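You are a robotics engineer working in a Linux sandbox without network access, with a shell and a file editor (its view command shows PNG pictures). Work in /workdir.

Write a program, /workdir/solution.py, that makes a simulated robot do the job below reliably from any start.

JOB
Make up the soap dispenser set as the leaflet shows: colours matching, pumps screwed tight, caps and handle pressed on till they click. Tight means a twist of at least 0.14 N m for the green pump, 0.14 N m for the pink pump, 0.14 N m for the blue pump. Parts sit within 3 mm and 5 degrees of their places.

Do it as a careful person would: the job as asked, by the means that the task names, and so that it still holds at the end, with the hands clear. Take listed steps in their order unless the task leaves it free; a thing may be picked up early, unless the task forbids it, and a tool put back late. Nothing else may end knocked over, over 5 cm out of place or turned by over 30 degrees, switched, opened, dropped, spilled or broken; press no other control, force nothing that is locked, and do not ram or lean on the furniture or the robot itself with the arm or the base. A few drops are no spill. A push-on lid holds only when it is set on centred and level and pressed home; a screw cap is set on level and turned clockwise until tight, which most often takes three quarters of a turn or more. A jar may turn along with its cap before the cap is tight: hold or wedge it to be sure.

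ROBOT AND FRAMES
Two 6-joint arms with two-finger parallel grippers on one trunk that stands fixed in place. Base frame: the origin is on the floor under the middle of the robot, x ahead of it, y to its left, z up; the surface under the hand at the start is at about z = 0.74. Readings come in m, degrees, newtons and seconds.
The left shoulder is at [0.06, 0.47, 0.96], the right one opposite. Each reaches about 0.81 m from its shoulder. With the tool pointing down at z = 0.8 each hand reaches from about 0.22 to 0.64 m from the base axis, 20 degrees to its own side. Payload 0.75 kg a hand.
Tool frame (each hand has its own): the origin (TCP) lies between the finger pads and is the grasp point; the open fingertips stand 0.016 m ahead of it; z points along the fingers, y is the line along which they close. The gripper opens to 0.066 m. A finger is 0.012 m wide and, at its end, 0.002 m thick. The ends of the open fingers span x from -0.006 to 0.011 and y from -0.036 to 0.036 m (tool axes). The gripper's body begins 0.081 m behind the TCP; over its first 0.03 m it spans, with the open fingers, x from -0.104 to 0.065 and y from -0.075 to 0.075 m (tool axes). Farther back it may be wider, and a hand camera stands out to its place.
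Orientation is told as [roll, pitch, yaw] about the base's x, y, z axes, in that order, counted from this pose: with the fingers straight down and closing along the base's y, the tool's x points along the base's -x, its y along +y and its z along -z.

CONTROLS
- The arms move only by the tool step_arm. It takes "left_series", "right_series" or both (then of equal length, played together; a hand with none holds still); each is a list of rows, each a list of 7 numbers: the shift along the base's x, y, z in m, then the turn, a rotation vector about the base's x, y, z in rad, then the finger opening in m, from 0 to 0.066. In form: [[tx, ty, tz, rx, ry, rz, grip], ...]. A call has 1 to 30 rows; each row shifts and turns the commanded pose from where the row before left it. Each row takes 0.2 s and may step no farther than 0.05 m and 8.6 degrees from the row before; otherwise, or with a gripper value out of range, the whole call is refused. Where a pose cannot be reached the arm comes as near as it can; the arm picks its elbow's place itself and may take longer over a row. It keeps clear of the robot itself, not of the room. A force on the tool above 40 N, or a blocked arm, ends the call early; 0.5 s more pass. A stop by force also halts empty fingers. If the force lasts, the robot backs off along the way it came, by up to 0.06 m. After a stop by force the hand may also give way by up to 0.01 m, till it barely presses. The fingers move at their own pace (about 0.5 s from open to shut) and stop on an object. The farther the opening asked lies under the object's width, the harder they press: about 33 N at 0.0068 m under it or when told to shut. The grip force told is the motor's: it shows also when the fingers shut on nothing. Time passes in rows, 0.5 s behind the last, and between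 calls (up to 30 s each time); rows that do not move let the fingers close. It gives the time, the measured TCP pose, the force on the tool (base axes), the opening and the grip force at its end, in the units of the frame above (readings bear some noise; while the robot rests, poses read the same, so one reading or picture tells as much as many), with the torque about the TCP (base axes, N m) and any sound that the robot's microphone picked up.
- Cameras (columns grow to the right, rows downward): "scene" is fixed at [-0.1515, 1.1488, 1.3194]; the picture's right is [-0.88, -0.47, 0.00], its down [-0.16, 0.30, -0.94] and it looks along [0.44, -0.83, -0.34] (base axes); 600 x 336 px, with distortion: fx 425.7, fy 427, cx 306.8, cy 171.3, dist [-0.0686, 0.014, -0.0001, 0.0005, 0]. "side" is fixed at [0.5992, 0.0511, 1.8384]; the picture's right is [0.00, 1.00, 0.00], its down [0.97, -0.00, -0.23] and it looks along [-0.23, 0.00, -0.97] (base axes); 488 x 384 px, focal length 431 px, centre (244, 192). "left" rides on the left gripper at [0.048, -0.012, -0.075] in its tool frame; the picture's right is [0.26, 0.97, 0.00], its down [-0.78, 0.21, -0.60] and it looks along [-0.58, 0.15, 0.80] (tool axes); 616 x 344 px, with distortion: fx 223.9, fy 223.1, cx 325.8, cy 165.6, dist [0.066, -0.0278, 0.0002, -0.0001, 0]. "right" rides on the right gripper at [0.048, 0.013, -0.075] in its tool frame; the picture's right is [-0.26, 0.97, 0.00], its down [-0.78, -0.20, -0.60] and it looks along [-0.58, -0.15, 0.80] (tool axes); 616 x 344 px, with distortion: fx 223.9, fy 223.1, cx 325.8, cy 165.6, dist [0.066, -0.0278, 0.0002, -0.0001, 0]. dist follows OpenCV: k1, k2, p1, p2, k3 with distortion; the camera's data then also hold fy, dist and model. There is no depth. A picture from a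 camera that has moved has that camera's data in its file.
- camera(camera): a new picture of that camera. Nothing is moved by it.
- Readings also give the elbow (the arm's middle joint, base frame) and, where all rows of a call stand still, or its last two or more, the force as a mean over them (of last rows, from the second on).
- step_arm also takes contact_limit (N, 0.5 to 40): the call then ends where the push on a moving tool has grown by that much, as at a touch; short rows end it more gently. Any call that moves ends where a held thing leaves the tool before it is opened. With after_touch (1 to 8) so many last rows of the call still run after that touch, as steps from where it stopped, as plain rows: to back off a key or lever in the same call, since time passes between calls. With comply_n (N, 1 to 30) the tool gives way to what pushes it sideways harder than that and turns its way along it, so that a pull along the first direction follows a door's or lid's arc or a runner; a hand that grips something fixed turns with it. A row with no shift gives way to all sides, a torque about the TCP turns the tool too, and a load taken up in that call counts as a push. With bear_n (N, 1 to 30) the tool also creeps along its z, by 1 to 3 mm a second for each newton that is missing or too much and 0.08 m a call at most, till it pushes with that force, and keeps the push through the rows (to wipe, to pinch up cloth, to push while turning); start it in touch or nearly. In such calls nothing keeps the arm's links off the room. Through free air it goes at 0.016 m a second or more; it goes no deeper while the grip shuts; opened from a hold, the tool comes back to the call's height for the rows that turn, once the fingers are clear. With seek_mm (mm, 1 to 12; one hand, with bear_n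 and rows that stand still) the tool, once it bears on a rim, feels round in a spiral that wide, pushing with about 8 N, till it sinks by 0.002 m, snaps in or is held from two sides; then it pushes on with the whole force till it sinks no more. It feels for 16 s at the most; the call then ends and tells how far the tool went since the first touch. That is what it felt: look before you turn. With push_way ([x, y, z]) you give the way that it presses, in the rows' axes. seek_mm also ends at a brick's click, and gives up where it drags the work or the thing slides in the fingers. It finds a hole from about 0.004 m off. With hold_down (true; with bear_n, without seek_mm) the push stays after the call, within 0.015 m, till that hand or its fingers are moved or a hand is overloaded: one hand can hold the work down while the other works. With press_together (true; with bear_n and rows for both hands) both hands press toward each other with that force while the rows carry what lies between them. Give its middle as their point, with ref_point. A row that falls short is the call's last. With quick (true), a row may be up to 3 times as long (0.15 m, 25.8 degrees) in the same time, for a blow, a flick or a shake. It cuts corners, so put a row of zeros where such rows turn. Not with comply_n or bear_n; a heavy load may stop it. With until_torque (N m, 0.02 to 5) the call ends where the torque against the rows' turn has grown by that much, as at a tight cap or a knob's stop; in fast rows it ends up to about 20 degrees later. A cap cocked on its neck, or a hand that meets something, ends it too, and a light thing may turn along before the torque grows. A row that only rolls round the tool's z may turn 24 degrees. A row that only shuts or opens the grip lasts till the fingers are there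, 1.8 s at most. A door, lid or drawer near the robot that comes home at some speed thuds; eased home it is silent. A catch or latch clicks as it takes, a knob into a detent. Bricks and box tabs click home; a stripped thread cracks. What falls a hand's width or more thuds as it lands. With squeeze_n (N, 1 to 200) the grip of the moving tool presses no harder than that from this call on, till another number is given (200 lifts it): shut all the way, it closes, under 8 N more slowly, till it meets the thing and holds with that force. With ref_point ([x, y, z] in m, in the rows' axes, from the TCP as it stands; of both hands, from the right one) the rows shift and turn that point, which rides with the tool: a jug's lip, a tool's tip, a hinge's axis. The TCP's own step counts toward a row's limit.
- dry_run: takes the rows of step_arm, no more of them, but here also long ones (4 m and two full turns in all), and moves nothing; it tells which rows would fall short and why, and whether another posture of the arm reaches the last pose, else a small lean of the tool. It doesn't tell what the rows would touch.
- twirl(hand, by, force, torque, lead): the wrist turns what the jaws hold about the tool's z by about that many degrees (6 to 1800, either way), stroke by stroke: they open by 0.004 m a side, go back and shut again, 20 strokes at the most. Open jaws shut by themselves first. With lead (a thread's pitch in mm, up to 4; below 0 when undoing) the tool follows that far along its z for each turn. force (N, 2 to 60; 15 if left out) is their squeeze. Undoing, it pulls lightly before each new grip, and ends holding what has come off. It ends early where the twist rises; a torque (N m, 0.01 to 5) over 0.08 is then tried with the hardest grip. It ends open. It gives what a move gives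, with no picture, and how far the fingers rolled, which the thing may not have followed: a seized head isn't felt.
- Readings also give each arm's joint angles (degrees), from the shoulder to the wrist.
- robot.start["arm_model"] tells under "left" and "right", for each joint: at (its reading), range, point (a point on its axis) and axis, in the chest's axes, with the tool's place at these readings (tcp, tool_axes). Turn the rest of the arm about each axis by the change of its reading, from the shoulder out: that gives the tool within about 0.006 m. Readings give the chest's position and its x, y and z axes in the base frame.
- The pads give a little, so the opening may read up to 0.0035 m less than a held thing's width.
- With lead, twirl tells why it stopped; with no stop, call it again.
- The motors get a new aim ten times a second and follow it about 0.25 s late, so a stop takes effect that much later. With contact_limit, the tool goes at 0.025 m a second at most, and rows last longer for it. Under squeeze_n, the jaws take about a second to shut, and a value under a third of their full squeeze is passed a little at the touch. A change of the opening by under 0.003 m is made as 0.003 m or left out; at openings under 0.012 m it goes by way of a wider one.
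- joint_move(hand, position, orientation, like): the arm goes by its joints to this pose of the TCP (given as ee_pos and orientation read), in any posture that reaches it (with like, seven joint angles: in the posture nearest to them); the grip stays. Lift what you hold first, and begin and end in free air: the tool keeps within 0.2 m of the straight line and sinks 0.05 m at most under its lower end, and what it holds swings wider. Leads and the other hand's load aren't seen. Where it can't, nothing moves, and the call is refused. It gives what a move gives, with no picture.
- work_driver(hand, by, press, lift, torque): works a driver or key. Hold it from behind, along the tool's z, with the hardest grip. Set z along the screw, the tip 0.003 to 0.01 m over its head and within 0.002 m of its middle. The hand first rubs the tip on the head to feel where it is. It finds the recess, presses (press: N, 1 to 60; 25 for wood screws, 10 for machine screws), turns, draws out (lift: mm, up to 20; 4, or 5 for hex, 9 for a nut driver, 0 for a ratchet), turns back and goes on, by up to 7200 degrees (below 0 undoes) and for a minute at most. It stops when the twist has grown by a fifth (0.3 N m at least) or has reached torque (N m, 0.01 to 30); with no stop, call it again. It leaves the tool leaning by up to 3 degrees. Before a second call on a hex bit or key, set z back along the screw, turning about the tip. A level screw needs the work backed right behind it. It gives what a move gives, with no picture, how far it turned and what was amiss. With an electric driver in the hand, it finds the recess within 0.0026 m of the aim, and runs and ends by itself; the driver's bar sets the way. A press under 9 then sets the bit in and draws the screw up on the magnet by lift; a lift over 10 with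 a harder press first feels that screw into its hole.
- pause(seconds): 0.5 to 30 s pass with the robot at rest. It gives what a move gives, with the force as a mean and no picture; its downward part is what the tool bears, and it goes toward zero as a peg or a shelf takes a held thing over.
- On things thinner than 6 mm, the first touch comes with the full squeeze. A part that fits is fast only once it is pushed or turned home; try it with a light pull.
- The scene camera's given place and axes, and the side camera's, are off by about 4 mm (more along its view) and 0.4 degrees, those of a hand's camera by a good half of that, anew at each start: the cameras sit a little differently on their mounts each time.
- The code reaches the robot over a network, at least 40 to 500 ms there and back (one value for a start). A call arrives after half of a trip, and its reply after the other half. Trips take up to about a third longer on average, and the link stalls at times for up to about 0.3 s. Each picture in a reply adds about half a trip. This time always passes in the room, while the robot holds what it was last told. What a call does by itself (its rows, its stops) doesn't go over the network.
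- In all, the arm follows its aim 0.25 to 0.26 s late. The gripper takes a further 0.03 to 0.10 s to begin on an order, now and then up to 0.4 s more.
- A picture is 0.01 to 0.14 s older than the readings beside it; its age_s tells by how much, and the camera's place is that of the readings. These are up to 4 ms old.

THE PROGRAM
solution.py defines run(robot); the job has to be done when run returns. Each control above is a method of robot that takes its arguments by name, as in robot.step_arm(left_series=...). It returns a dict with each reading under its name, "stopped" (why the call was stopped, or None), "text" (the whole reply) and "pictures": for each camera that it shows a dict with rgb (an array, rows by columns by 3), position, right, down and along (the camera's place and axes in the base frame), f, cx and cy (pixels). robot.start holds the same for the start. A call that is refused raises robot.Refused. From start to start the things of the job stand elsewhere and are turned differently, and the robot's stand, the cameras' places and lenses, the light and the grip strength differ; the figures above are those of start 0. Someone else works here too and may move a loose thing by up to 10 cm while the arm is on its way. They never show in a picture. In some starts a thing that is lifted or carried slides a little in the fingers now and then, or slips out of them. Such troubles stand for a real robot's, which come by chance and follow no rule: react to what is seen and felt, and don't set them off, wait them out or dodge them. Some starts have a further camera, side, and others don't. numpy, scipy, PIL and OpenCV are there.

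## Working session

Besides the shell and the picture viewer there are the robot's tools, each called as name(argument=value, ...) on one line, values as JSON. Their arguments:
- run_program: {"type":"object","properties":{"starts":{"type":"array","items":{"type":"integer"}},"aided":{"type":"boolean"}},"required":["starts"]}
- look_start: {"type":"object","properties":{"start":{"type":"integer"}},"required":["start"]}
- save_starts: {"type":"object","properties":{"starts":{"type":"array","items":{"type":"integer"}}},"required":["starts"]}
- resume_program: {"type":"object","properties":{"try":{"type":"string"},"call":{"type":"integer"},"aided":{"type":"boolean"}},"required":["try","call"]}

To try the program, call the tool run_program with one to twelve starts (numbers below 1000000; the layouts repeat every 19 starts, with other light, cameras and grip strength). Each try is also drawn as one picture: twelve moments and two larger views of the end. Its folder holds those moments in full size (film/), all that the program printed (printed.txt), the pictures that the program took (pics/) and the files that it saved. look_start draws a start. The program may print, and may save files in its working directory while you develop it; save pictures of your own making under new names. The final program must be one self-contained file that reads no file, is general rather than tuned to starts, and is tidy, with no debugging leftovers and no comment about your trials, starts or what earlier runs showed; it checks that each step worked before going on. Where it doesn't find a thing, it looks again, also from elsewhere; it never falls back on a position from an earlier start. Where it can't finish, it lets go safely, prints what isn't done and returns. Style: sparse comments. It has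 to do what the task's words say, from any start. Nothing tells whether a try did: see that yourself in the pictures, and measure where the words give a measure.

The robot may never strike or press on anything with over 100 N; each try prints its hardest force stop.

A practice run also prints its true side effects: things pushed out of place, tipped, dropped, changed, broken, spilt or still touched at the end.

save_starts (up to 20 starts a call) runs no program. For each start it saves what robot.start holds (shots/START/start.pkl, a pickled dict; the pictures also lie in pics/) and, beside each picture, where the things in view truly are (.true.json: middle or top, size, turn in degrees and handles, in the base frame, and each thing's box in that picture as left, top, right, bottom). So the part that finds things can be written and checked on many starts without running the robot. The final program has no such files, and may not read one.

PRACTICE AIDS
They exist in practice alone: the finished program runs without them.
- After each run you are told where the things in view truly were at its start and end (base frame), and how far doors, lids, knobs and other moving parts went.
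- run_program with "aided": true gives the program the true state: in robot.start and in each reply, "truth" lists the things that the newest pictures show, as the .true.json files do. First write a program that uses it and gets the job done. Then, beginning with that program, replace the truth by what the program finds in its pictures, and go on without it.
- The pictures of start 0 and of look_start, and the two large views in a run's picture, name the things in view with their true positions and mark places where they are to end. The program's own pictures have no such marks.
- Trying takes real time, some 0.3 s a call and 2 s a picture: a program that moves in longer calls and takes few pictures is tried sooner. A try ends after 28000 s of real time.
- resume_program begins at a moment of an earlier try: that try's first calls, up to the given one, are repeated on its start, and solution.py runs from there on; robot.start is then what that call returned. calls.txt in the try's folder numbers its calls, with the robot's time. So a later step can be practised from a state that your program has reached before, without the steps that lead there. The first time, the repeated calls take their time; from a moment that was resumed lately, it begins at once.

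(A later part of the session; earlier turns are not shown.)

```bash
cd /workdir && ls && wc -l dev/*.py && df -h . | tail -1
```

```text
build.sh
cams.pkl
ck.py
dev
dev_025
dev_027
dev_028
dev_030
dev_032
dev_036
dev_038
e1.py
e2.py
e3.py
ed.py
final.py
final_038.py
ja.pkl
ja.py
ja2.py
k0.py
ks.py
ksall.sh
lg.sh
lib.py
lo.sh
m1.png
m2.png
mont.py
mounts.pkl
off.py
old
pics
plot.py
rp.py
runs
shots
solution.py
start0
t1.py
t10.py
t11.py
t12.py
t13.py
t14.py
t15.py
t2.py
t20.py
t21.py
t22.py
t23.py
t24.py
t25.py
t26.py
t27.py
t28.py
t29.py
t3.py
t30.py
t31.py
t32.py
t32b.py
t33.py
t34.py
t35.py
t36.py
t37.py
t38.py
t38b.py
t39.py
t4.py
t40.py
t41.py
t42.py
t43.py
t44.py
t45.py
t46.py
t47.py
t48.py
t49.py
t5.py
t50.py
t51.py
t52.py
t53.py
t54.py
t55.py
t56.py
t57.py
t6.py
t7.py
t8.py
t9.py
tr.py
tt.py
v0.py
viz.py
    32 dev/base0.py
    28 dev/kin0.py
   188 dev/p1_kin.py
   111 dev/p2_arm.py
    99 dev/p3_shape.py
   108 dev/p4_parts.py
   214 dev/p5_view.py
   361 dev/p6_world.py
   177 dev/p7_move.py
    34 dev/p8_dbg.py
   511 dev/p9_job.py
   443 dev/p9z_steps.py
     3 dev/x1.py
    21 dev/x2.py
    16 dev/x3.py
     9 dev/x4.py
    11 dev/x_common.py
     8 dev/xc.py
  2374 total
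/dev/vda        252G   34G   48G  42% /
```

```bash
cd /workdir && cat dev/p9_job.py
```

```text
# ---------------------------------------------------------------- finding

HEADINGS = np.arange(24) * 15 * DEG
# Survey views: the point looked at (y toward the hand's own side), heading and tilt.
VIEWS = [(0.44, 0.06, -30, 0), (0.64, 0.22, -5, 6), (0.4, 0.33, 0, 0), (0.32, 0.1, -50, -5), (0.5, 0.36, 60, 0), (0.52, 0.5, 0, 0)]


def well_seen(seen, thing, share=0.5):
    due, met = seen[thing]
    return met >= max(share * thing.typical * due, 8)


def with_load(seen, thing):
    """The tally for a thing together with all that rides on it."""
    return np.sum([seen[other] for other in seen if other.rides_on(thing)], 0)


class Finder(Mover):
    """Takes the hands' cameras to where they are needed."""

    def __init__(self, world):
        super().__init__(world)
        self.missing, self.shots = {}, []

    def visit(self, hand, T, opening=None):
        """Travel, after sending the other hand home if it is in the way."""
        q = hand.solve(T)
        if q is not None and self.clearance(hand, [q], [], sinks=(0, -0.04))[0] > 0.04:
            with suppress(Trouble):
                return self.travel(hand, T, opening)
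        self.park(self.other(hand))
        self.travel(hand, T, opening)

    def overview(self, views):
        """Pictures of the whole board from the free hands."""
        shots = []
        for hand, (x, y, yaw, tilt) in itertools.product(self.world.hands, views):
            if not self.held(hand):
                with suppress(Trouble):
                    self.visit(hand, self.gaze(hand, np.array([x, hand.sign * y, 0.75]), 0.44, hand.sign * yaw * DEG, tilt * DEG), OPEN)
                    shots.append(self.world.shoot(hand))
        if not shots:
            raise Trouble("no hand gets a view of the board")
        return shots

    def survey(self):
        world = self.world
        fresh = world.belief.x.copy(), world.belief.P.copy()
        for hand in world.hands:
            self.park(hand)
        for count in (3, 3, 6, 6):
            self.shots = self.overview(VIEWS[:count])
            if world.take_stock(self.shots):
                break
            for thing in world.things:
                thing.forget()
            world.belief.x, world.belief.P = map(np.copy, fresh)
        else:
            raise NotFound("the board with the carrier was not found")
        self.surround = [(solid, world.board.place() @ solid.place) for solid in surround_solids()]
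        for thing in (*world.bottles.values(), *world.caps.values()):
            self.scout(thing, self.shots)

    def check_board(self):
        """The board may have been shifted with all that is on it."""
        world, before = self.world, self.world.board.place()
        for _ in range(3):
            shots = self.overview(VIEWS[:3])
            if world.shows_board(shots):
                break
            if world.refind_board(shots):
                shift = world.board.place() @ inv(before)
                dbg('BOARD MOVED', between(before, world.board.place()) / spread(1, 1))  # DBG
                self.missing, self.shots = {thing: [shift @ T for T in guesses] for thing, guesses in self.missing.items()}, shots
                self.missing.pop(world.carrier, None)
                break
        else:
            raise NotFound("the board was not found")
        self.missing.pop(world.board, None)

    def look(self, *hands):
        """Take pictures, update the belief and note the loose parts that are not where they were."""
        world, board, carrier = self.world, self.world.board, self.world.carrier
        self.shots, kept = [world.shoot(hand) for hand in hands], (world.belief.x, world.belief.P)
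        seen = world.fit(self.shots)
        due, met = with_load(seen, board)
        if seen[board][0] > 60 and met < 0.3 * due:
            dbg('MISSING board')  # DBG
            (world.belief.x, world.belief.P), self.missing[board] = kept, []
            raise Trouble("the board has been moved")
        tallies = [(thing, *seen[thing], 24, 0.28) for thing in seen if thing.kind not in ("ticket", "carrier")]
        tallies += [(carrier, *seen[carrier], 60, 0.6), (carrier, *with_load(seen, carrier), 60, 0.3)]
        for thing, due, met, enough, share in tallies:
            if thing.parent is board and due > enough and met < share * thing.typical * due:
                dbg('MISSING', thing.name)  # DBG
                self.missing[thing] = [thing.place()]
        if carrier in self.missing:
            raise Trouble("the carrier has been moved")
        return seen

    def find_missing(self):
        if self.missing:
            self.check_board()
        for thing, guesses in list(self.missing.items()):
            self.scout(thing, self.shots, guesses)
            if thing is self.world.carrier and norm((thing.place() - guesses[0])[:3, 3]) < 4 * MM:
                thing.typical *= 0.7
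            dbg_truth(self.world, thing)  # DBG
            del self.missing[thing]

    def visible(self, view, camera, points, placed):
        eye = camera[:3, 3]
        _, depth = cast(placed, eye, unit(points - eye))
        in_view = sample(cv2.erode(view.clear, np.ones((17, 17))), view.project(camera, points))
        return (depth > norm(points - eye) - 5 * MM) * in_view

    def scout(self, thing, shots, guesses=()):
        """Look for a part, each time from where most of the unseen ground shows, and first round the guessed poses."""
        world = self.world
        grid = np.mgrid[-0.13:0.3:0.03, -0.6:0.6:0.03, 0.02:0.03].reshape(3, -1).T
        odds = np.where(np.abs(grid - (0.075, 0, 0)) < (0.18, 0.45, 1), 1, 0.2).min(1)
        spots = apply(world.board.place(), grid)
        odds = 0.01 * odds + sum(np.exp(-(norm(spots[:, :2] - T[:2, 3]) / 0.12) ** 2) for T in guesses)
        for _ in range(10):
            if any(world.locate(thing, shots[-count:], guesses) for count in (12, 2)[:(len(shots) + 1) // 2]):
                return
            thing.forget()
            placed, options = world.placed(), []
            unseen = odds * 0.15 ** sum(self.visible(shot.view, shot.camera, spots, placed) for shot in shots)
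            for spot in self.random.choice(spots, 150, p=unseen / unseen.sum()):
                hand = world.hands[int(spot[1] < self.random.normal(0, 0.08))]
                T = self.gaze(hand, spot, *self.random.uniform((0.3, -2, -0.4), (0.45, 2, 0.6)))
                if T[2, 3] > 0.99 and not self.held(hand) and hand.solve(T, 4 * DEG) is not None:
                    options.append((unseen @ self.visible(hand.open_view, T @ hand.mount, spots, placed), hand, T))
            for _, hand, T in sorted(options, key=lambda option: -option[0])[:6]:
                try:
                    self.visit(hand, T, OPEN)
                except Trouble:
                    continue
                shots.append(world.shoot(hand))
                world.fit(shots[-1:])
                break
        raise NotFound(f"the {thing.name} was not found")

    def watch(self, hand, targets, sink=0.0, crosswise=False):
        """Bring a free hand's camera to where it sees the targets from the side, clear of the other's way down."""
        other, obstacles, options = self.other(hand), self.obstacles(hand), []
        gap = other.width / 2 / MM
        fingers = [Box("none", (-12, 14), (s * gap, s * (gap + 14)), (-76, 14)) for s in (1, -1)]
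        placed = self.world.placed() + [(None, box, other.place() @ box.place) for box in fingers]
        middle = targets.mean(0)
        last_sight = crosswise * unit((apply(hand.place(), hand.mount[:3, 3]) - middle)[:2])
        views = itertools.product((0.2, 0.25, 0.31, 0.38), HEADINGS, (25 * DEG, 42 * DEG))
        for T in [hand.place()] + [self.gaze(hand, middle, *view) for view in views]:
            q, camera = hand.solve(T, 3 * DEG), T @ hand.mount
            if q is not None and self.clearance(hand, [q], obstacles, OPEN, sinks=(0, sink))[0] > 0.035:
                way, sight = self.length(q, hand.q), camera[:3, 3] - middle
                share = self.visible(hand.open_view, camera, targets, placed).mean() * (1 - (unit(sight[:2]) @ last_sight) ** 2)
                options.append((norm(sight) + 0.1 * unit(sight)[2] - 0.5 * share + 0.05 * way + 0.02 * (way > MM), T))
        for _, T in sorted(options, key=lambda option: option[0])[:4]:
            with suppress(Trouble):
                return self.travel(hand, T, OPEN)


# ---------------------------------------------------------------- picking and carrying

# How far a part is drawn up from where it stands, and from how high over its seat it is let down.
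LIFT = {"bottle": 0.04, "pump": 0.088, "cap": 0.04, "ticket": 0.025, "handle": 0.04}
HOVER = {"bottle": 0.045, "pump": 0.108, "cap": 0.05, "ticket": 0.035, "handle": 0.045}
# Where a round part may be gripped: the cost, the height and the thickness there (mm).
HOLDS = {"bottle": [(0, 95.5, 33.6), (140, 55, 49.4)],
         "pump": [(0, 3.7, 40.6)],
         "cap": [(0, 12, 35.6), (35, 21, 35.6), (90, 28, 35.6)]}
DRAG_OPENING = 0.047
TURNS = [turn(EZ, angle) for angle in HEADINGS]
SPOTS = np.mgrid[-0.06:0.2:0.015, -0.4:0.4:0.015, 0:1].reshape(3, -1).T
# The tool's pose in the part's own frame, how thick the part is there, and how wide the jaws come.
Grasp = namedtuple("Grasp", "tool thick wide")
Family = namedtuple("Family", "cost grasps")


def grasp(spot, thick, yaw, tilt, roll=0):
    """From millimetres and degrees. The fingertips reach down to the spot and no lower."""
    axes = facing(yaw * DEG, tilt * DEG)
    pinch = pose(-EZ * ((FINGER[0][:4] - PINCH) @ axes[2]).min(), axes)
    tool = pose(np.array(spot) * MM, about_y(roll * DEG)) @ pinch @ pose(-PINCH)
    return Grasp(tool, thick * MM, min((thick + 21) * MM, OPEN))


def grasp_families(kind, skew):
    """Grasps that differ only by the part's symmetry, the cheapest first. A skew in degrees gives those in between."""
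    if kind == "ticket":
        return [Family(3 * (tilt - 15), [grasp((0, side * 27, 34.5), 3, -side * 90, tilt)])
                for tilt in range(15, 40, 3) for side in (1, -1)]
    if kind == "handle":
        return ([Family(tilt, [grasp((0, 0, 168), 17.6, yaw, tilt + skew)]) for tilt in range(0, 49, 8) for yaw in (90, -90)]
                + [Family(80 + abs(tilt), [grasp((-side * 6.3, 0, 180.5), 17.6, yaw, tilt + skew, side * 90)])
                   for tilt in (0, 15, -15, 30, -30, 45) for yaw in (90, -90) for side in (1, -1)])
    tilts = (0, 5, 12, 22, 30, -15, 38, 45, 52, -28, 60, 75, -45, 90, 105, 120, 135) + (150, -135) * (kind == "cap")
    choices = sorted((cost + max(tilt, -2 * tilt), height, thick, tilt + skew) for cost, height, thick in HOLDS[kind] for tilt in tilts)
    return [Family(cost, [grasp((0, 0, height), thick, yaw + 2 * skew, tilt) for yaw in HEADINGS / DEG])
            for cost, height, thick, tilt in choices]


def give(thing):
    """How a part moves as it is gripped: for the sake of reach, the ticket is tipped toward the robot in its stand."""
    return pose(EX * 2 * MM, about_y(-7 * DEG)) if thing.kind == "ticket" else pose()


def leading_corner(G):
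    """The ticket's lower corner that is farther from the grasp G."""
    return -np.sign(G[1, 3]) * 34.8 * MM * EY


def attitude(thing, G):
    """How a part in the grasp G is turned to be set in: the ticket corner first, a round one with the jaws along y."""
    if thing.kind == "ticket":
        angle = np.clip(np.pi - lean(G) - 12 * DEG, 13 * DEG, 24 * DEG)
        return pose(leading_corner(G)) @ turn(EX, np.sign(G[1, 3]) * angle) @ pose(-leading_corner(G))
    return turn(EZ, np.arctan2(G[0, 1], G[1, 1]) if thing.kind in ROUND else 0)


class Handler(Finder):
    """Chooses grasps, picks parts up, carries them and sets them down."""

    def __init__(self, world):
        super().__init__(world)
        self.taken_from, self.taken_width = {}, {}
        self.attempt = 0  # choices grow more random with each failed attempt at a step

    def ease(self, hand, start, T, obstacles, width, strict=True):
        """How awkward it is to come straight from start to T; infinite where it cannot be done."""
        postures = []
        for share in (1, 1 / 3, 0):
            postures.append(hand.solve(T + share * (start - T), 2.5 * DEG * strict))
            if postures[-1] is None or np.abs(postures[0] - postures[-1]).max() > 60 * DEG:
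                return np.inf
        room = self.clearance(hand, postures, obstacles, width, sinks=()).min() / MM
        if room < (0 if strict else -4):
            return np.inf
        bend = min(q[2] for q in postures) / DEG
        wrist = np.abs(postures[-1][[3, 5]]).sum() / DEG
        return 2 * max(0, 10 - room) + 8 * max(0, 4 - room) + 0.6 * max(0, 58 - bend) + 2 * max(0, 36 - bend) + 0.05 * wrist

    def way_out(self, hand, thing, now, grip, obstacles):
        """Whether the hand can take the part away from now upward, or back along its fingers."""
        T, cargo = raised(now @ grip.tool, LIFT[thing.kind]), apply(inv(grip.tool), thing.skin)
        for way in (EZ, unit(EZ - T[:3, 2]), -T[:3, 2]):
            postures = [hand.solve(pose(way * far) @ T) for far in np.arange(1, 9) * 0.015]
            postures = [q for q in postures if q is not None]
            if len(postures) > 2 and self.clearance(hand, postures, obstacles, grip.wide, cargo, ()).min() > 7 * MM:
                return True
        return False

    def grasps(self, thing, now):
        """For each family and hand, the easiest grasp that gets the part away from now, with both costs."""
        itself, now = [(solid, now @ solid.place) for solid in thing.solids], now @ give(thing)
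        for family, hand in itertools.product(grasp_families(thing.kind, 3 * self.attempt % 8), self.world.hands):
            around, costs = self.obstacles(hand, [thing]), []
            for grip in family.grasps:
                T = now @ grip.tool
                cost = self.ease(hand, drawn_back(T, LIFT[thing.kind]), T, around + itself, grip.wide)
                costs.append(cost + 60 * abs(T[2, 1]) + self.random.uniform(0, 10 * self.attempt))
            for index in np.argsort(costs)[:np.isfinite(costs).sum()]:
                if self.way_out(hand, thing, now, family.grasps[index], around):
                    yield family.cost, family.cost + costs[index], hand, family.grasps[index]
                    break

    def plan(self, thing, grasps, goals):
        """The hand and grasp that take the part to one of the goals most easily, or None."""
        best, choice = np.inf, None
        for least, cost, hand, grip in grasps:
            if least >= best:
                break
            around = self.obstacles(hand, [thing])
            for goal in goals if cost < best else []:
                T = goal @ attitude(thing, grip.tool) @ grip.tool
                total = cost + self.ease(hand, raised(T, HOVER[thing.kind]), T, around, min(grip.thick * 1.4, 0.06))
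                if total < best:
                    best, choice = total, (hand, grip)
        if choice: dbg('plan', thing.name, round(best), choice[0].side, 'tilt', round(180 - lean(choice[1].tool) / DEG), 'body' * (choice[1].thick > .045))  # DBG
        return choice

    def room(self, thing, points):
        """How far points in the board's frame are from all that stands on it, but for this part."""
        return np.min([solid.distance(apply(inv(T) @ self.world.board.place(), points))
                       for owner, solid, T in self.world.placed() if owner is not thing and solid.stuff != "board"], 0)

    def clearings(self, thing):
        """Free spots on the board, first those that both hands reach best."""
        world, chosen, free = self.world, [], self.room(thing, SPOTS + EZ * 0.025) > 0.055
        far = np.max([norm(apply(world.board.place(), SPOTS) - hand.chain.shoulder) for hand in world.hands], 0)
        for index in np.argsort(far):
            if free[index] and all(norm(SPOTS[index] - spot) > 0.12 for spot in chosen):
                chosen.append(SPOTS[index])
        return chosen

    def stands(self, thing):
        """Places on the board to set a part down; each lists the poses that come to the same."""
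        if thing.kind == "ticket":
            return [[pose(np.r_[TICKET_STAND, 0] * MM)]]
        if thing.kind == "pump":
            spots = np.array([(RACK_X, y, RACK_TOP) for y in RACK_Y]) * MM
            return [[pose(spot) @ T for T in TURNS] for spot in spots[self.room(thing, spots + EZ * 0.025) > 0.02]]
        lying = pose(-EX * thing.skin[:, 2].max() / 2) @ RESTS[thing.kind][0][0]
        if thing.kind == "handle":
            poses = np.array([pose(spot) @ T @ lying for spot in SPOTS[::5] for T in TURNS[::6]])
            points, slab = np.array([apply(T, thing.skin) for T in poses]), self.world.board.solids[0]
            on_board = slab.distance(points * (1, 1, 0) - slab.place[:3, 3]).max(1) < MM
            merit = np.minimum(self.room(thing, points).min(1) * on_board, 0.04) - 0.02 * norm((poses - thing.local)[:, :3, 3])
            return [[poses[index]] for index in np.argsort(-merit)[:60] if merit[index] > 0.008]
        spots = self.clearings(thing)
        return ([[pose(spot) @ T for T in TURNS] for spot in spots[:5]]
                + [[pose(spot) @ T @ lying @ roll for roll in TURNS[::12]] for spot in spots[:4] for T in TURNS[::3]])

    def set_down(self, hand, thing, stand):
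        board = self.world.board
        goal = self.carry(hand, thing, board, stand)
        self.align(hand, thing, raised(goal, LIFT[thing.kind]), 1.5 * MM)
        self.line(hand, self.tool_for(hand, thing, raised(goal, -2 * MM)), 4 * MM)
        self.release(hand, thing, board)
        self.world.lay(thing, min(stand, key=lambda T: norm(between(board.place() @ T, goal))), 3)

    def put_away(self, hand, thing):
        """Lower a part that may hang by its very top on to a free spot, or else on to what is below, and let go."""
        board = self.world.board
        slid = apply(thing.place(), thing.skin)[:, 2].max() - apply(hand.place(), PINCH)[2]
        thing.put(hand, inv(hand.place()) @ raised(thing.place(), -slid), np.zeros(6))
        points = apply(thing.place(), thing.skin)
        foot = np.r_[points.mean(0)[:2], points[:, 2].min() - 0.02]
        for spot in self.clearings(thing):
            with suppress(Trouble):
                self.visit(hand, self.within_reach(hand, pose(apply(board.place(), spot) - foot) @ hand.place()))
                break
        height = apply(inv(board.place()) @ thing.place(), thing.skin)[:, 2].min() + slid
        self.line(hand, self.within_reach(hand, raised(hand.place(), -height)), 4 * MM, contact_limit=8)
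        self.release(hand, thing, board)
        self.lose(thing)

    def lose(self, thing):
        """Note that a part has to be looked for: where it last was, where it came from and where it belongs."""
        parent, seat = self.world.seat(thing)
        self.missing[thing], self.shots = [thing.place(), self.taken_from[thing], parent.place() @ seat], []
        thing.forget()

    def stage(self, thing, goals):
        """Shift a part to a place from which a hand can take it to one of the goals, or clear the way to it."""
        world, handle = self.world, self.world.handle
        grasps = list(self.grasps(thing, thing.place()))
        for stand in self.stands(thing):
            stops = [world.board.place() @ T for T in stand]
            if self.plan(thing, grasps, stops) and self.plan(thing, self.grasps(thing, stops[0]), goals):
                return self.set_down(self.pick(thing, stops), thing, stand)
        if thing.kind == "cap" and lean(thing.place()) < 20 * DEG and (drag := self.plan_drag(thing)):
            return self.drag(thing, *drag)
        upright = handle.parent is world.board and lean(handle.place()) < 45 * DEG
        if thing is handle or not upright or norm((thing.place() - handle.place())[:2, 3]) > 0.22:
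            raise Trouble(f"no hand can bring the {thing.name} to its place")
        self.stage(handle, [raised(world.carrier.place() @ T, FLOOR) for T in TURNS[::12]])

    def plan_drag(self, cap):
        """For a cap under or close by the rack: a hand, a grasp just short of its middle and a level way out; or None."""
        spot, options = cap.place()[:3, 3], []
        hand, foot = self.nearest(spot), pose(spot)
        around = self.obstacles(hand, [cap])

        def openness(way):
            points = apply(inv(self.world.board.place()), spot + way + np.outer((20, RACK_TOP), EZ * MM))
            return min(self.room(cap, points).min(), 0.04) * (points[0, 0] < 0.225)

        holds = itertools.product(range(0, 360, 6), (0, 10, 20, 30, 40, 48, 54, 58, 61, 64, 67), (8, 14, 20, 26), (2, 7))
        tools = [(short * MM, grasp(about_z(yaw * DEG) @ (-short, 0, height), 0, yaw, tilt).tool) for yaw, tilt, height, short in holds]
        tools = [(short, G, q) for short, G in tools if (q := hand.solve(foot @ G, 2 * DEG)) is not None]
        merits = [min(self.clearance(hand, [q], around, DRAG_OPENING, sinks=())[0], 6 * MM) - 0.3 * short for short, _, q in tools]
        ways = [T[:3, 0] * far for T in TURNS for far in (0.035, 0.06, 0.085, 0.11)]
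        ways = [(way, openness(way)) for way in ways if openness(way) > max(openness(0) + 8 * MM, 0.024)]
        for index, (way, gain) in itertools.product(np.argsort(merits)[-60:], ways):
            short, G, _ = tools[index]
            postures = [hand.solve(pose(way * share) @ foot @ G, 2 * DEG) for share in np.linspace(0, 1, 7)]
            if all(q is not None for q in postures) and np.abs(np.diff(postures, axis=0)).max() < 25 * DEG:
                room = self.clearance(hand, postures, around, DRAG_OPENING, apply(inv(G), cap.skin[cap.skin[:, 2] > 0.01]), ()).min()
                if room > -MM:
                    options.append((min(room, 6 * MM) - 0.3 * short + 0.1 * gain - 0.005 * norm(way), hand, G, way))
        if options: o = max(options, key=lambda option: option[0]); dbg('drag', round(o[0] / MM, 1), 'tilt', round(180 - lean(o[2]) / DEG), o[3] / MM)  # DBG
        return max(options, key=lambda option: option[0])[1:] if options else None

    def drag(self, cap, hand, G, way):
        self.visit(hand, pose(cap.place()[:3, 3] + way) @ G, DRAG_OPENING)
        cap.loosen(spread((1.5, 1.5, 0), 0))
        if well_seen(self.look(hand), cap):
            T = pose(cap.place()[:3, 3]) @ G
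            for share in (1, 0.5, 0):
                self.settle(hand, pose(way * share) @ T, 1.5 * MM, PINCH, 4)
            hand.grip(0)
            dbg('dragging', hand.width, hand.reading('wrist_force'))  # DBG
            self.line(hand, pose(way + EZ * MM) @ T, 4 * MM)
            hand.grip(0.058)
            self.withdraw(hand, 0.04)
        self.missing[cap], self.shots = [pose(way) @ cap.place(), cap.place()], []

    def pick(self, thing, goals):
        """Take a part with a grasp that suits one of the goals, and lift it. Returns the hand."""
        higher = 0.0
        for attempt in range(7):
            self.find_missing()
            choice = self.plan(thing, self.grasps(thing, thing.place()), goals)
            if not choice:
                self.stage(thing, goals)
                continue
            hand, (G, thick, wide) = choice
            self.visit(hand, drawn_back(thing.place() @ give(thing) @ G, min(LIFT[thing.kind], 0.036)), wide)
            thing.loosen(spread((1.5, 1.5, 0), 0), pose(thing.place()[:3, 3]))
            share = 0.85 if thing.kind == "cap" and not attempt else 0.5
            if not well_seen(self.look(hand), thing, share) and thing.kind != "ticket":
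                self.missing[thing] = [thing.place()]
            dbg_truth(self.world, thing)  # DBG
            if self.missing:
                continue
            T = raised(thing.place() @ give(thing) @ G, higher)
            self.settle(hand, drawn_back(T, 0.016), 2.5 * MM, PINCH, 2)
            self.settle(hand, T, MM, PINCH, 6)
            hand.grip(0)
            dbg('gripped', thing.name, hand.width, hand.reading('gripper_force'), between(T, hand.place()) / spread(1, 1))  # DBG
            if not max(thick - 5.5 * MM, 0.7 * MM) < hand.width < thick + 2 * MM:
                higher += 1.5 * MM * np.sign(hand.width - thick)
                hand.grip(wide)
                self.withdraw(hand, 0.04)
                self.missing[thing], self.shots = [thing.place()], []
                continue
            self.taken_from[thing], self.taken_width[thing] = thing.place(), hand.width
            thing.attach(hand)
            thing.local = thing.local @ give(thing)
            thing.local[1, 3] -= apply(thing.local @ G, PINCH)[1]
            thing.loosen(spread(0.6, 1), hand.place() @ pose(PINCH))
            self.line(hand, raised(T, LIFT[thing.kind]))
            self.check_hold(hand)
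            return hand
        raise Trouble(f"the {thing.name} could not be gripped")

    def check_hold(self, hand):
        thing = self.held(hand)
        if thing and hand.width < 0.7 * MM:
            self.lose(thing)
            raise Trouble(f"the {thing.name} slipped out of the hand")
        if thing and hand.width < self.taken_width[thing] - 12 * MM:
            self.put_away(hand, thing)
            raise Trouble(f"the {thing.name} slid far in the fingers")

    def carry(self, hand, thing, parent, poses):
        """Bring the held part over the handiest of these poses on the parent; returns that pose as measured there."""
        G, around, hover = inv(thing.place()) @ hand.place(), self.obstacles(hand), HOVER[thing.kind]
        poses = poses @ attitude(thing, G)
        costs = [self.ease(hand, raised(T, hover), T, around, min(hand.width * 1.5, 0.06), False) for T in parent.place() @ poses @ G]
        if not np.isfinite(min(costs)):
            raise Trouble(f"the {thing.name} cannot be set down in this grasp")
        local = poses[np.argmin(costs)]
        self.visit(hand, raised(parent.place() @ local @ G, hover))
        foot = thing.skin[thing.skin[:, 2] < 10 * MM]
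        targets = np.vstack([apply(T, foot) for T in (thing.place(), raised(thing.place(), -hover / 2))])
        self.watch(self.other(hand), targets, hover)
        self.measure(hand, thing, 2.5, 4)
        if thing.kind == "handle" and parent is self.world.carrier:
            self.watch(self.other(hand), targets, hover, True)
            self.look(self.other(hand))
            dbg_truth(self.world, thing)  # DBG
        return parent.place() @ local

    def measure(self, hand, thing, shift, angle):
        """See how the part sits in the fingers; it may have slid by so many millimetres and degrees."""
        self.check_hold(hand)
        self.stir()
        sway = np.array([0.15, 1, 0.12] if thing.kind == "ticket" else [0.5, 1, 0.5])
        pinch = hand.place() @ pose(PINCH)
        swung = [pose(PINCH) @ turn(EY, swing * DEG) @ inv(pinch) @ thing.place() for swing in range(-30, 31, 15)]
        thing.loosen(spread((shift, 0.2, shift), angle * sway), pinch)
        seen = self.look(*self.world.hands)
        if not well_seen(seen, thing, 0.6):
            seen = self.world.best_fit(thing, self.shots, swung, spread((6, 0.5, 6), 8 * sway), pinch)
        dbg_truth(self.world, thing, self.world.carrier)  # DBG
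        if not well_seen(seen, thing):
            raise Trouble(f"the {thing.name} does not show in the fingers")

    def stir(self):
        """The carrier stands loose, and the bottles have play in it."""
        carrier = self.world.carrier
        carrier.loosen(spread((2, 2, 0), (0, 0, 0.8)))
        for bottle in self.world.bottles.values():
            if bottle.parent is carrier:
                bottle.put(carrier, bottle.local, spread((0.25, 0.25, 0.1), (0.2, 0.2, 0)))

    def tool_for(self, hand, thing, T):
        """The tool pose that brings the held part to T."""
        return T @ inv(thing.place()) @ hand.place()

    def align(self, hand, thing, T, tolerance, point=np.zeros(3)):
        self.settle(hand, self.tool_for(hand, thing, T), tolerance, apply(inv(hand.place()) @ thing.place(), point))

    def withdraw(self, hand, rise):
        self.line(hand, self.within_reach(hand, (raised if self.held(hand) else drawn_back)(hand.place(), rise)))

    def release(self, hand, thing, parent, rise=0.04):
        """Open as wide as there is room for, since a fingertip that brushes a thin cap can hook it."""
        hand.relax()
        around = self.obstacles(hand)
        thing.attach(parent)
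        widths = np.minimum(hand.width + np.arange(24, 8, -3) * MM, OPEN)
        hand.grip(max(widths, key=lambda width: min(self.clearance(hand, [hand.q], around, width, sinks=())[0], 2 * MM) + 0.05 * width))
        self.withdraw(hand, rise)
        thing.loosen(spread(1.5, 2))
```

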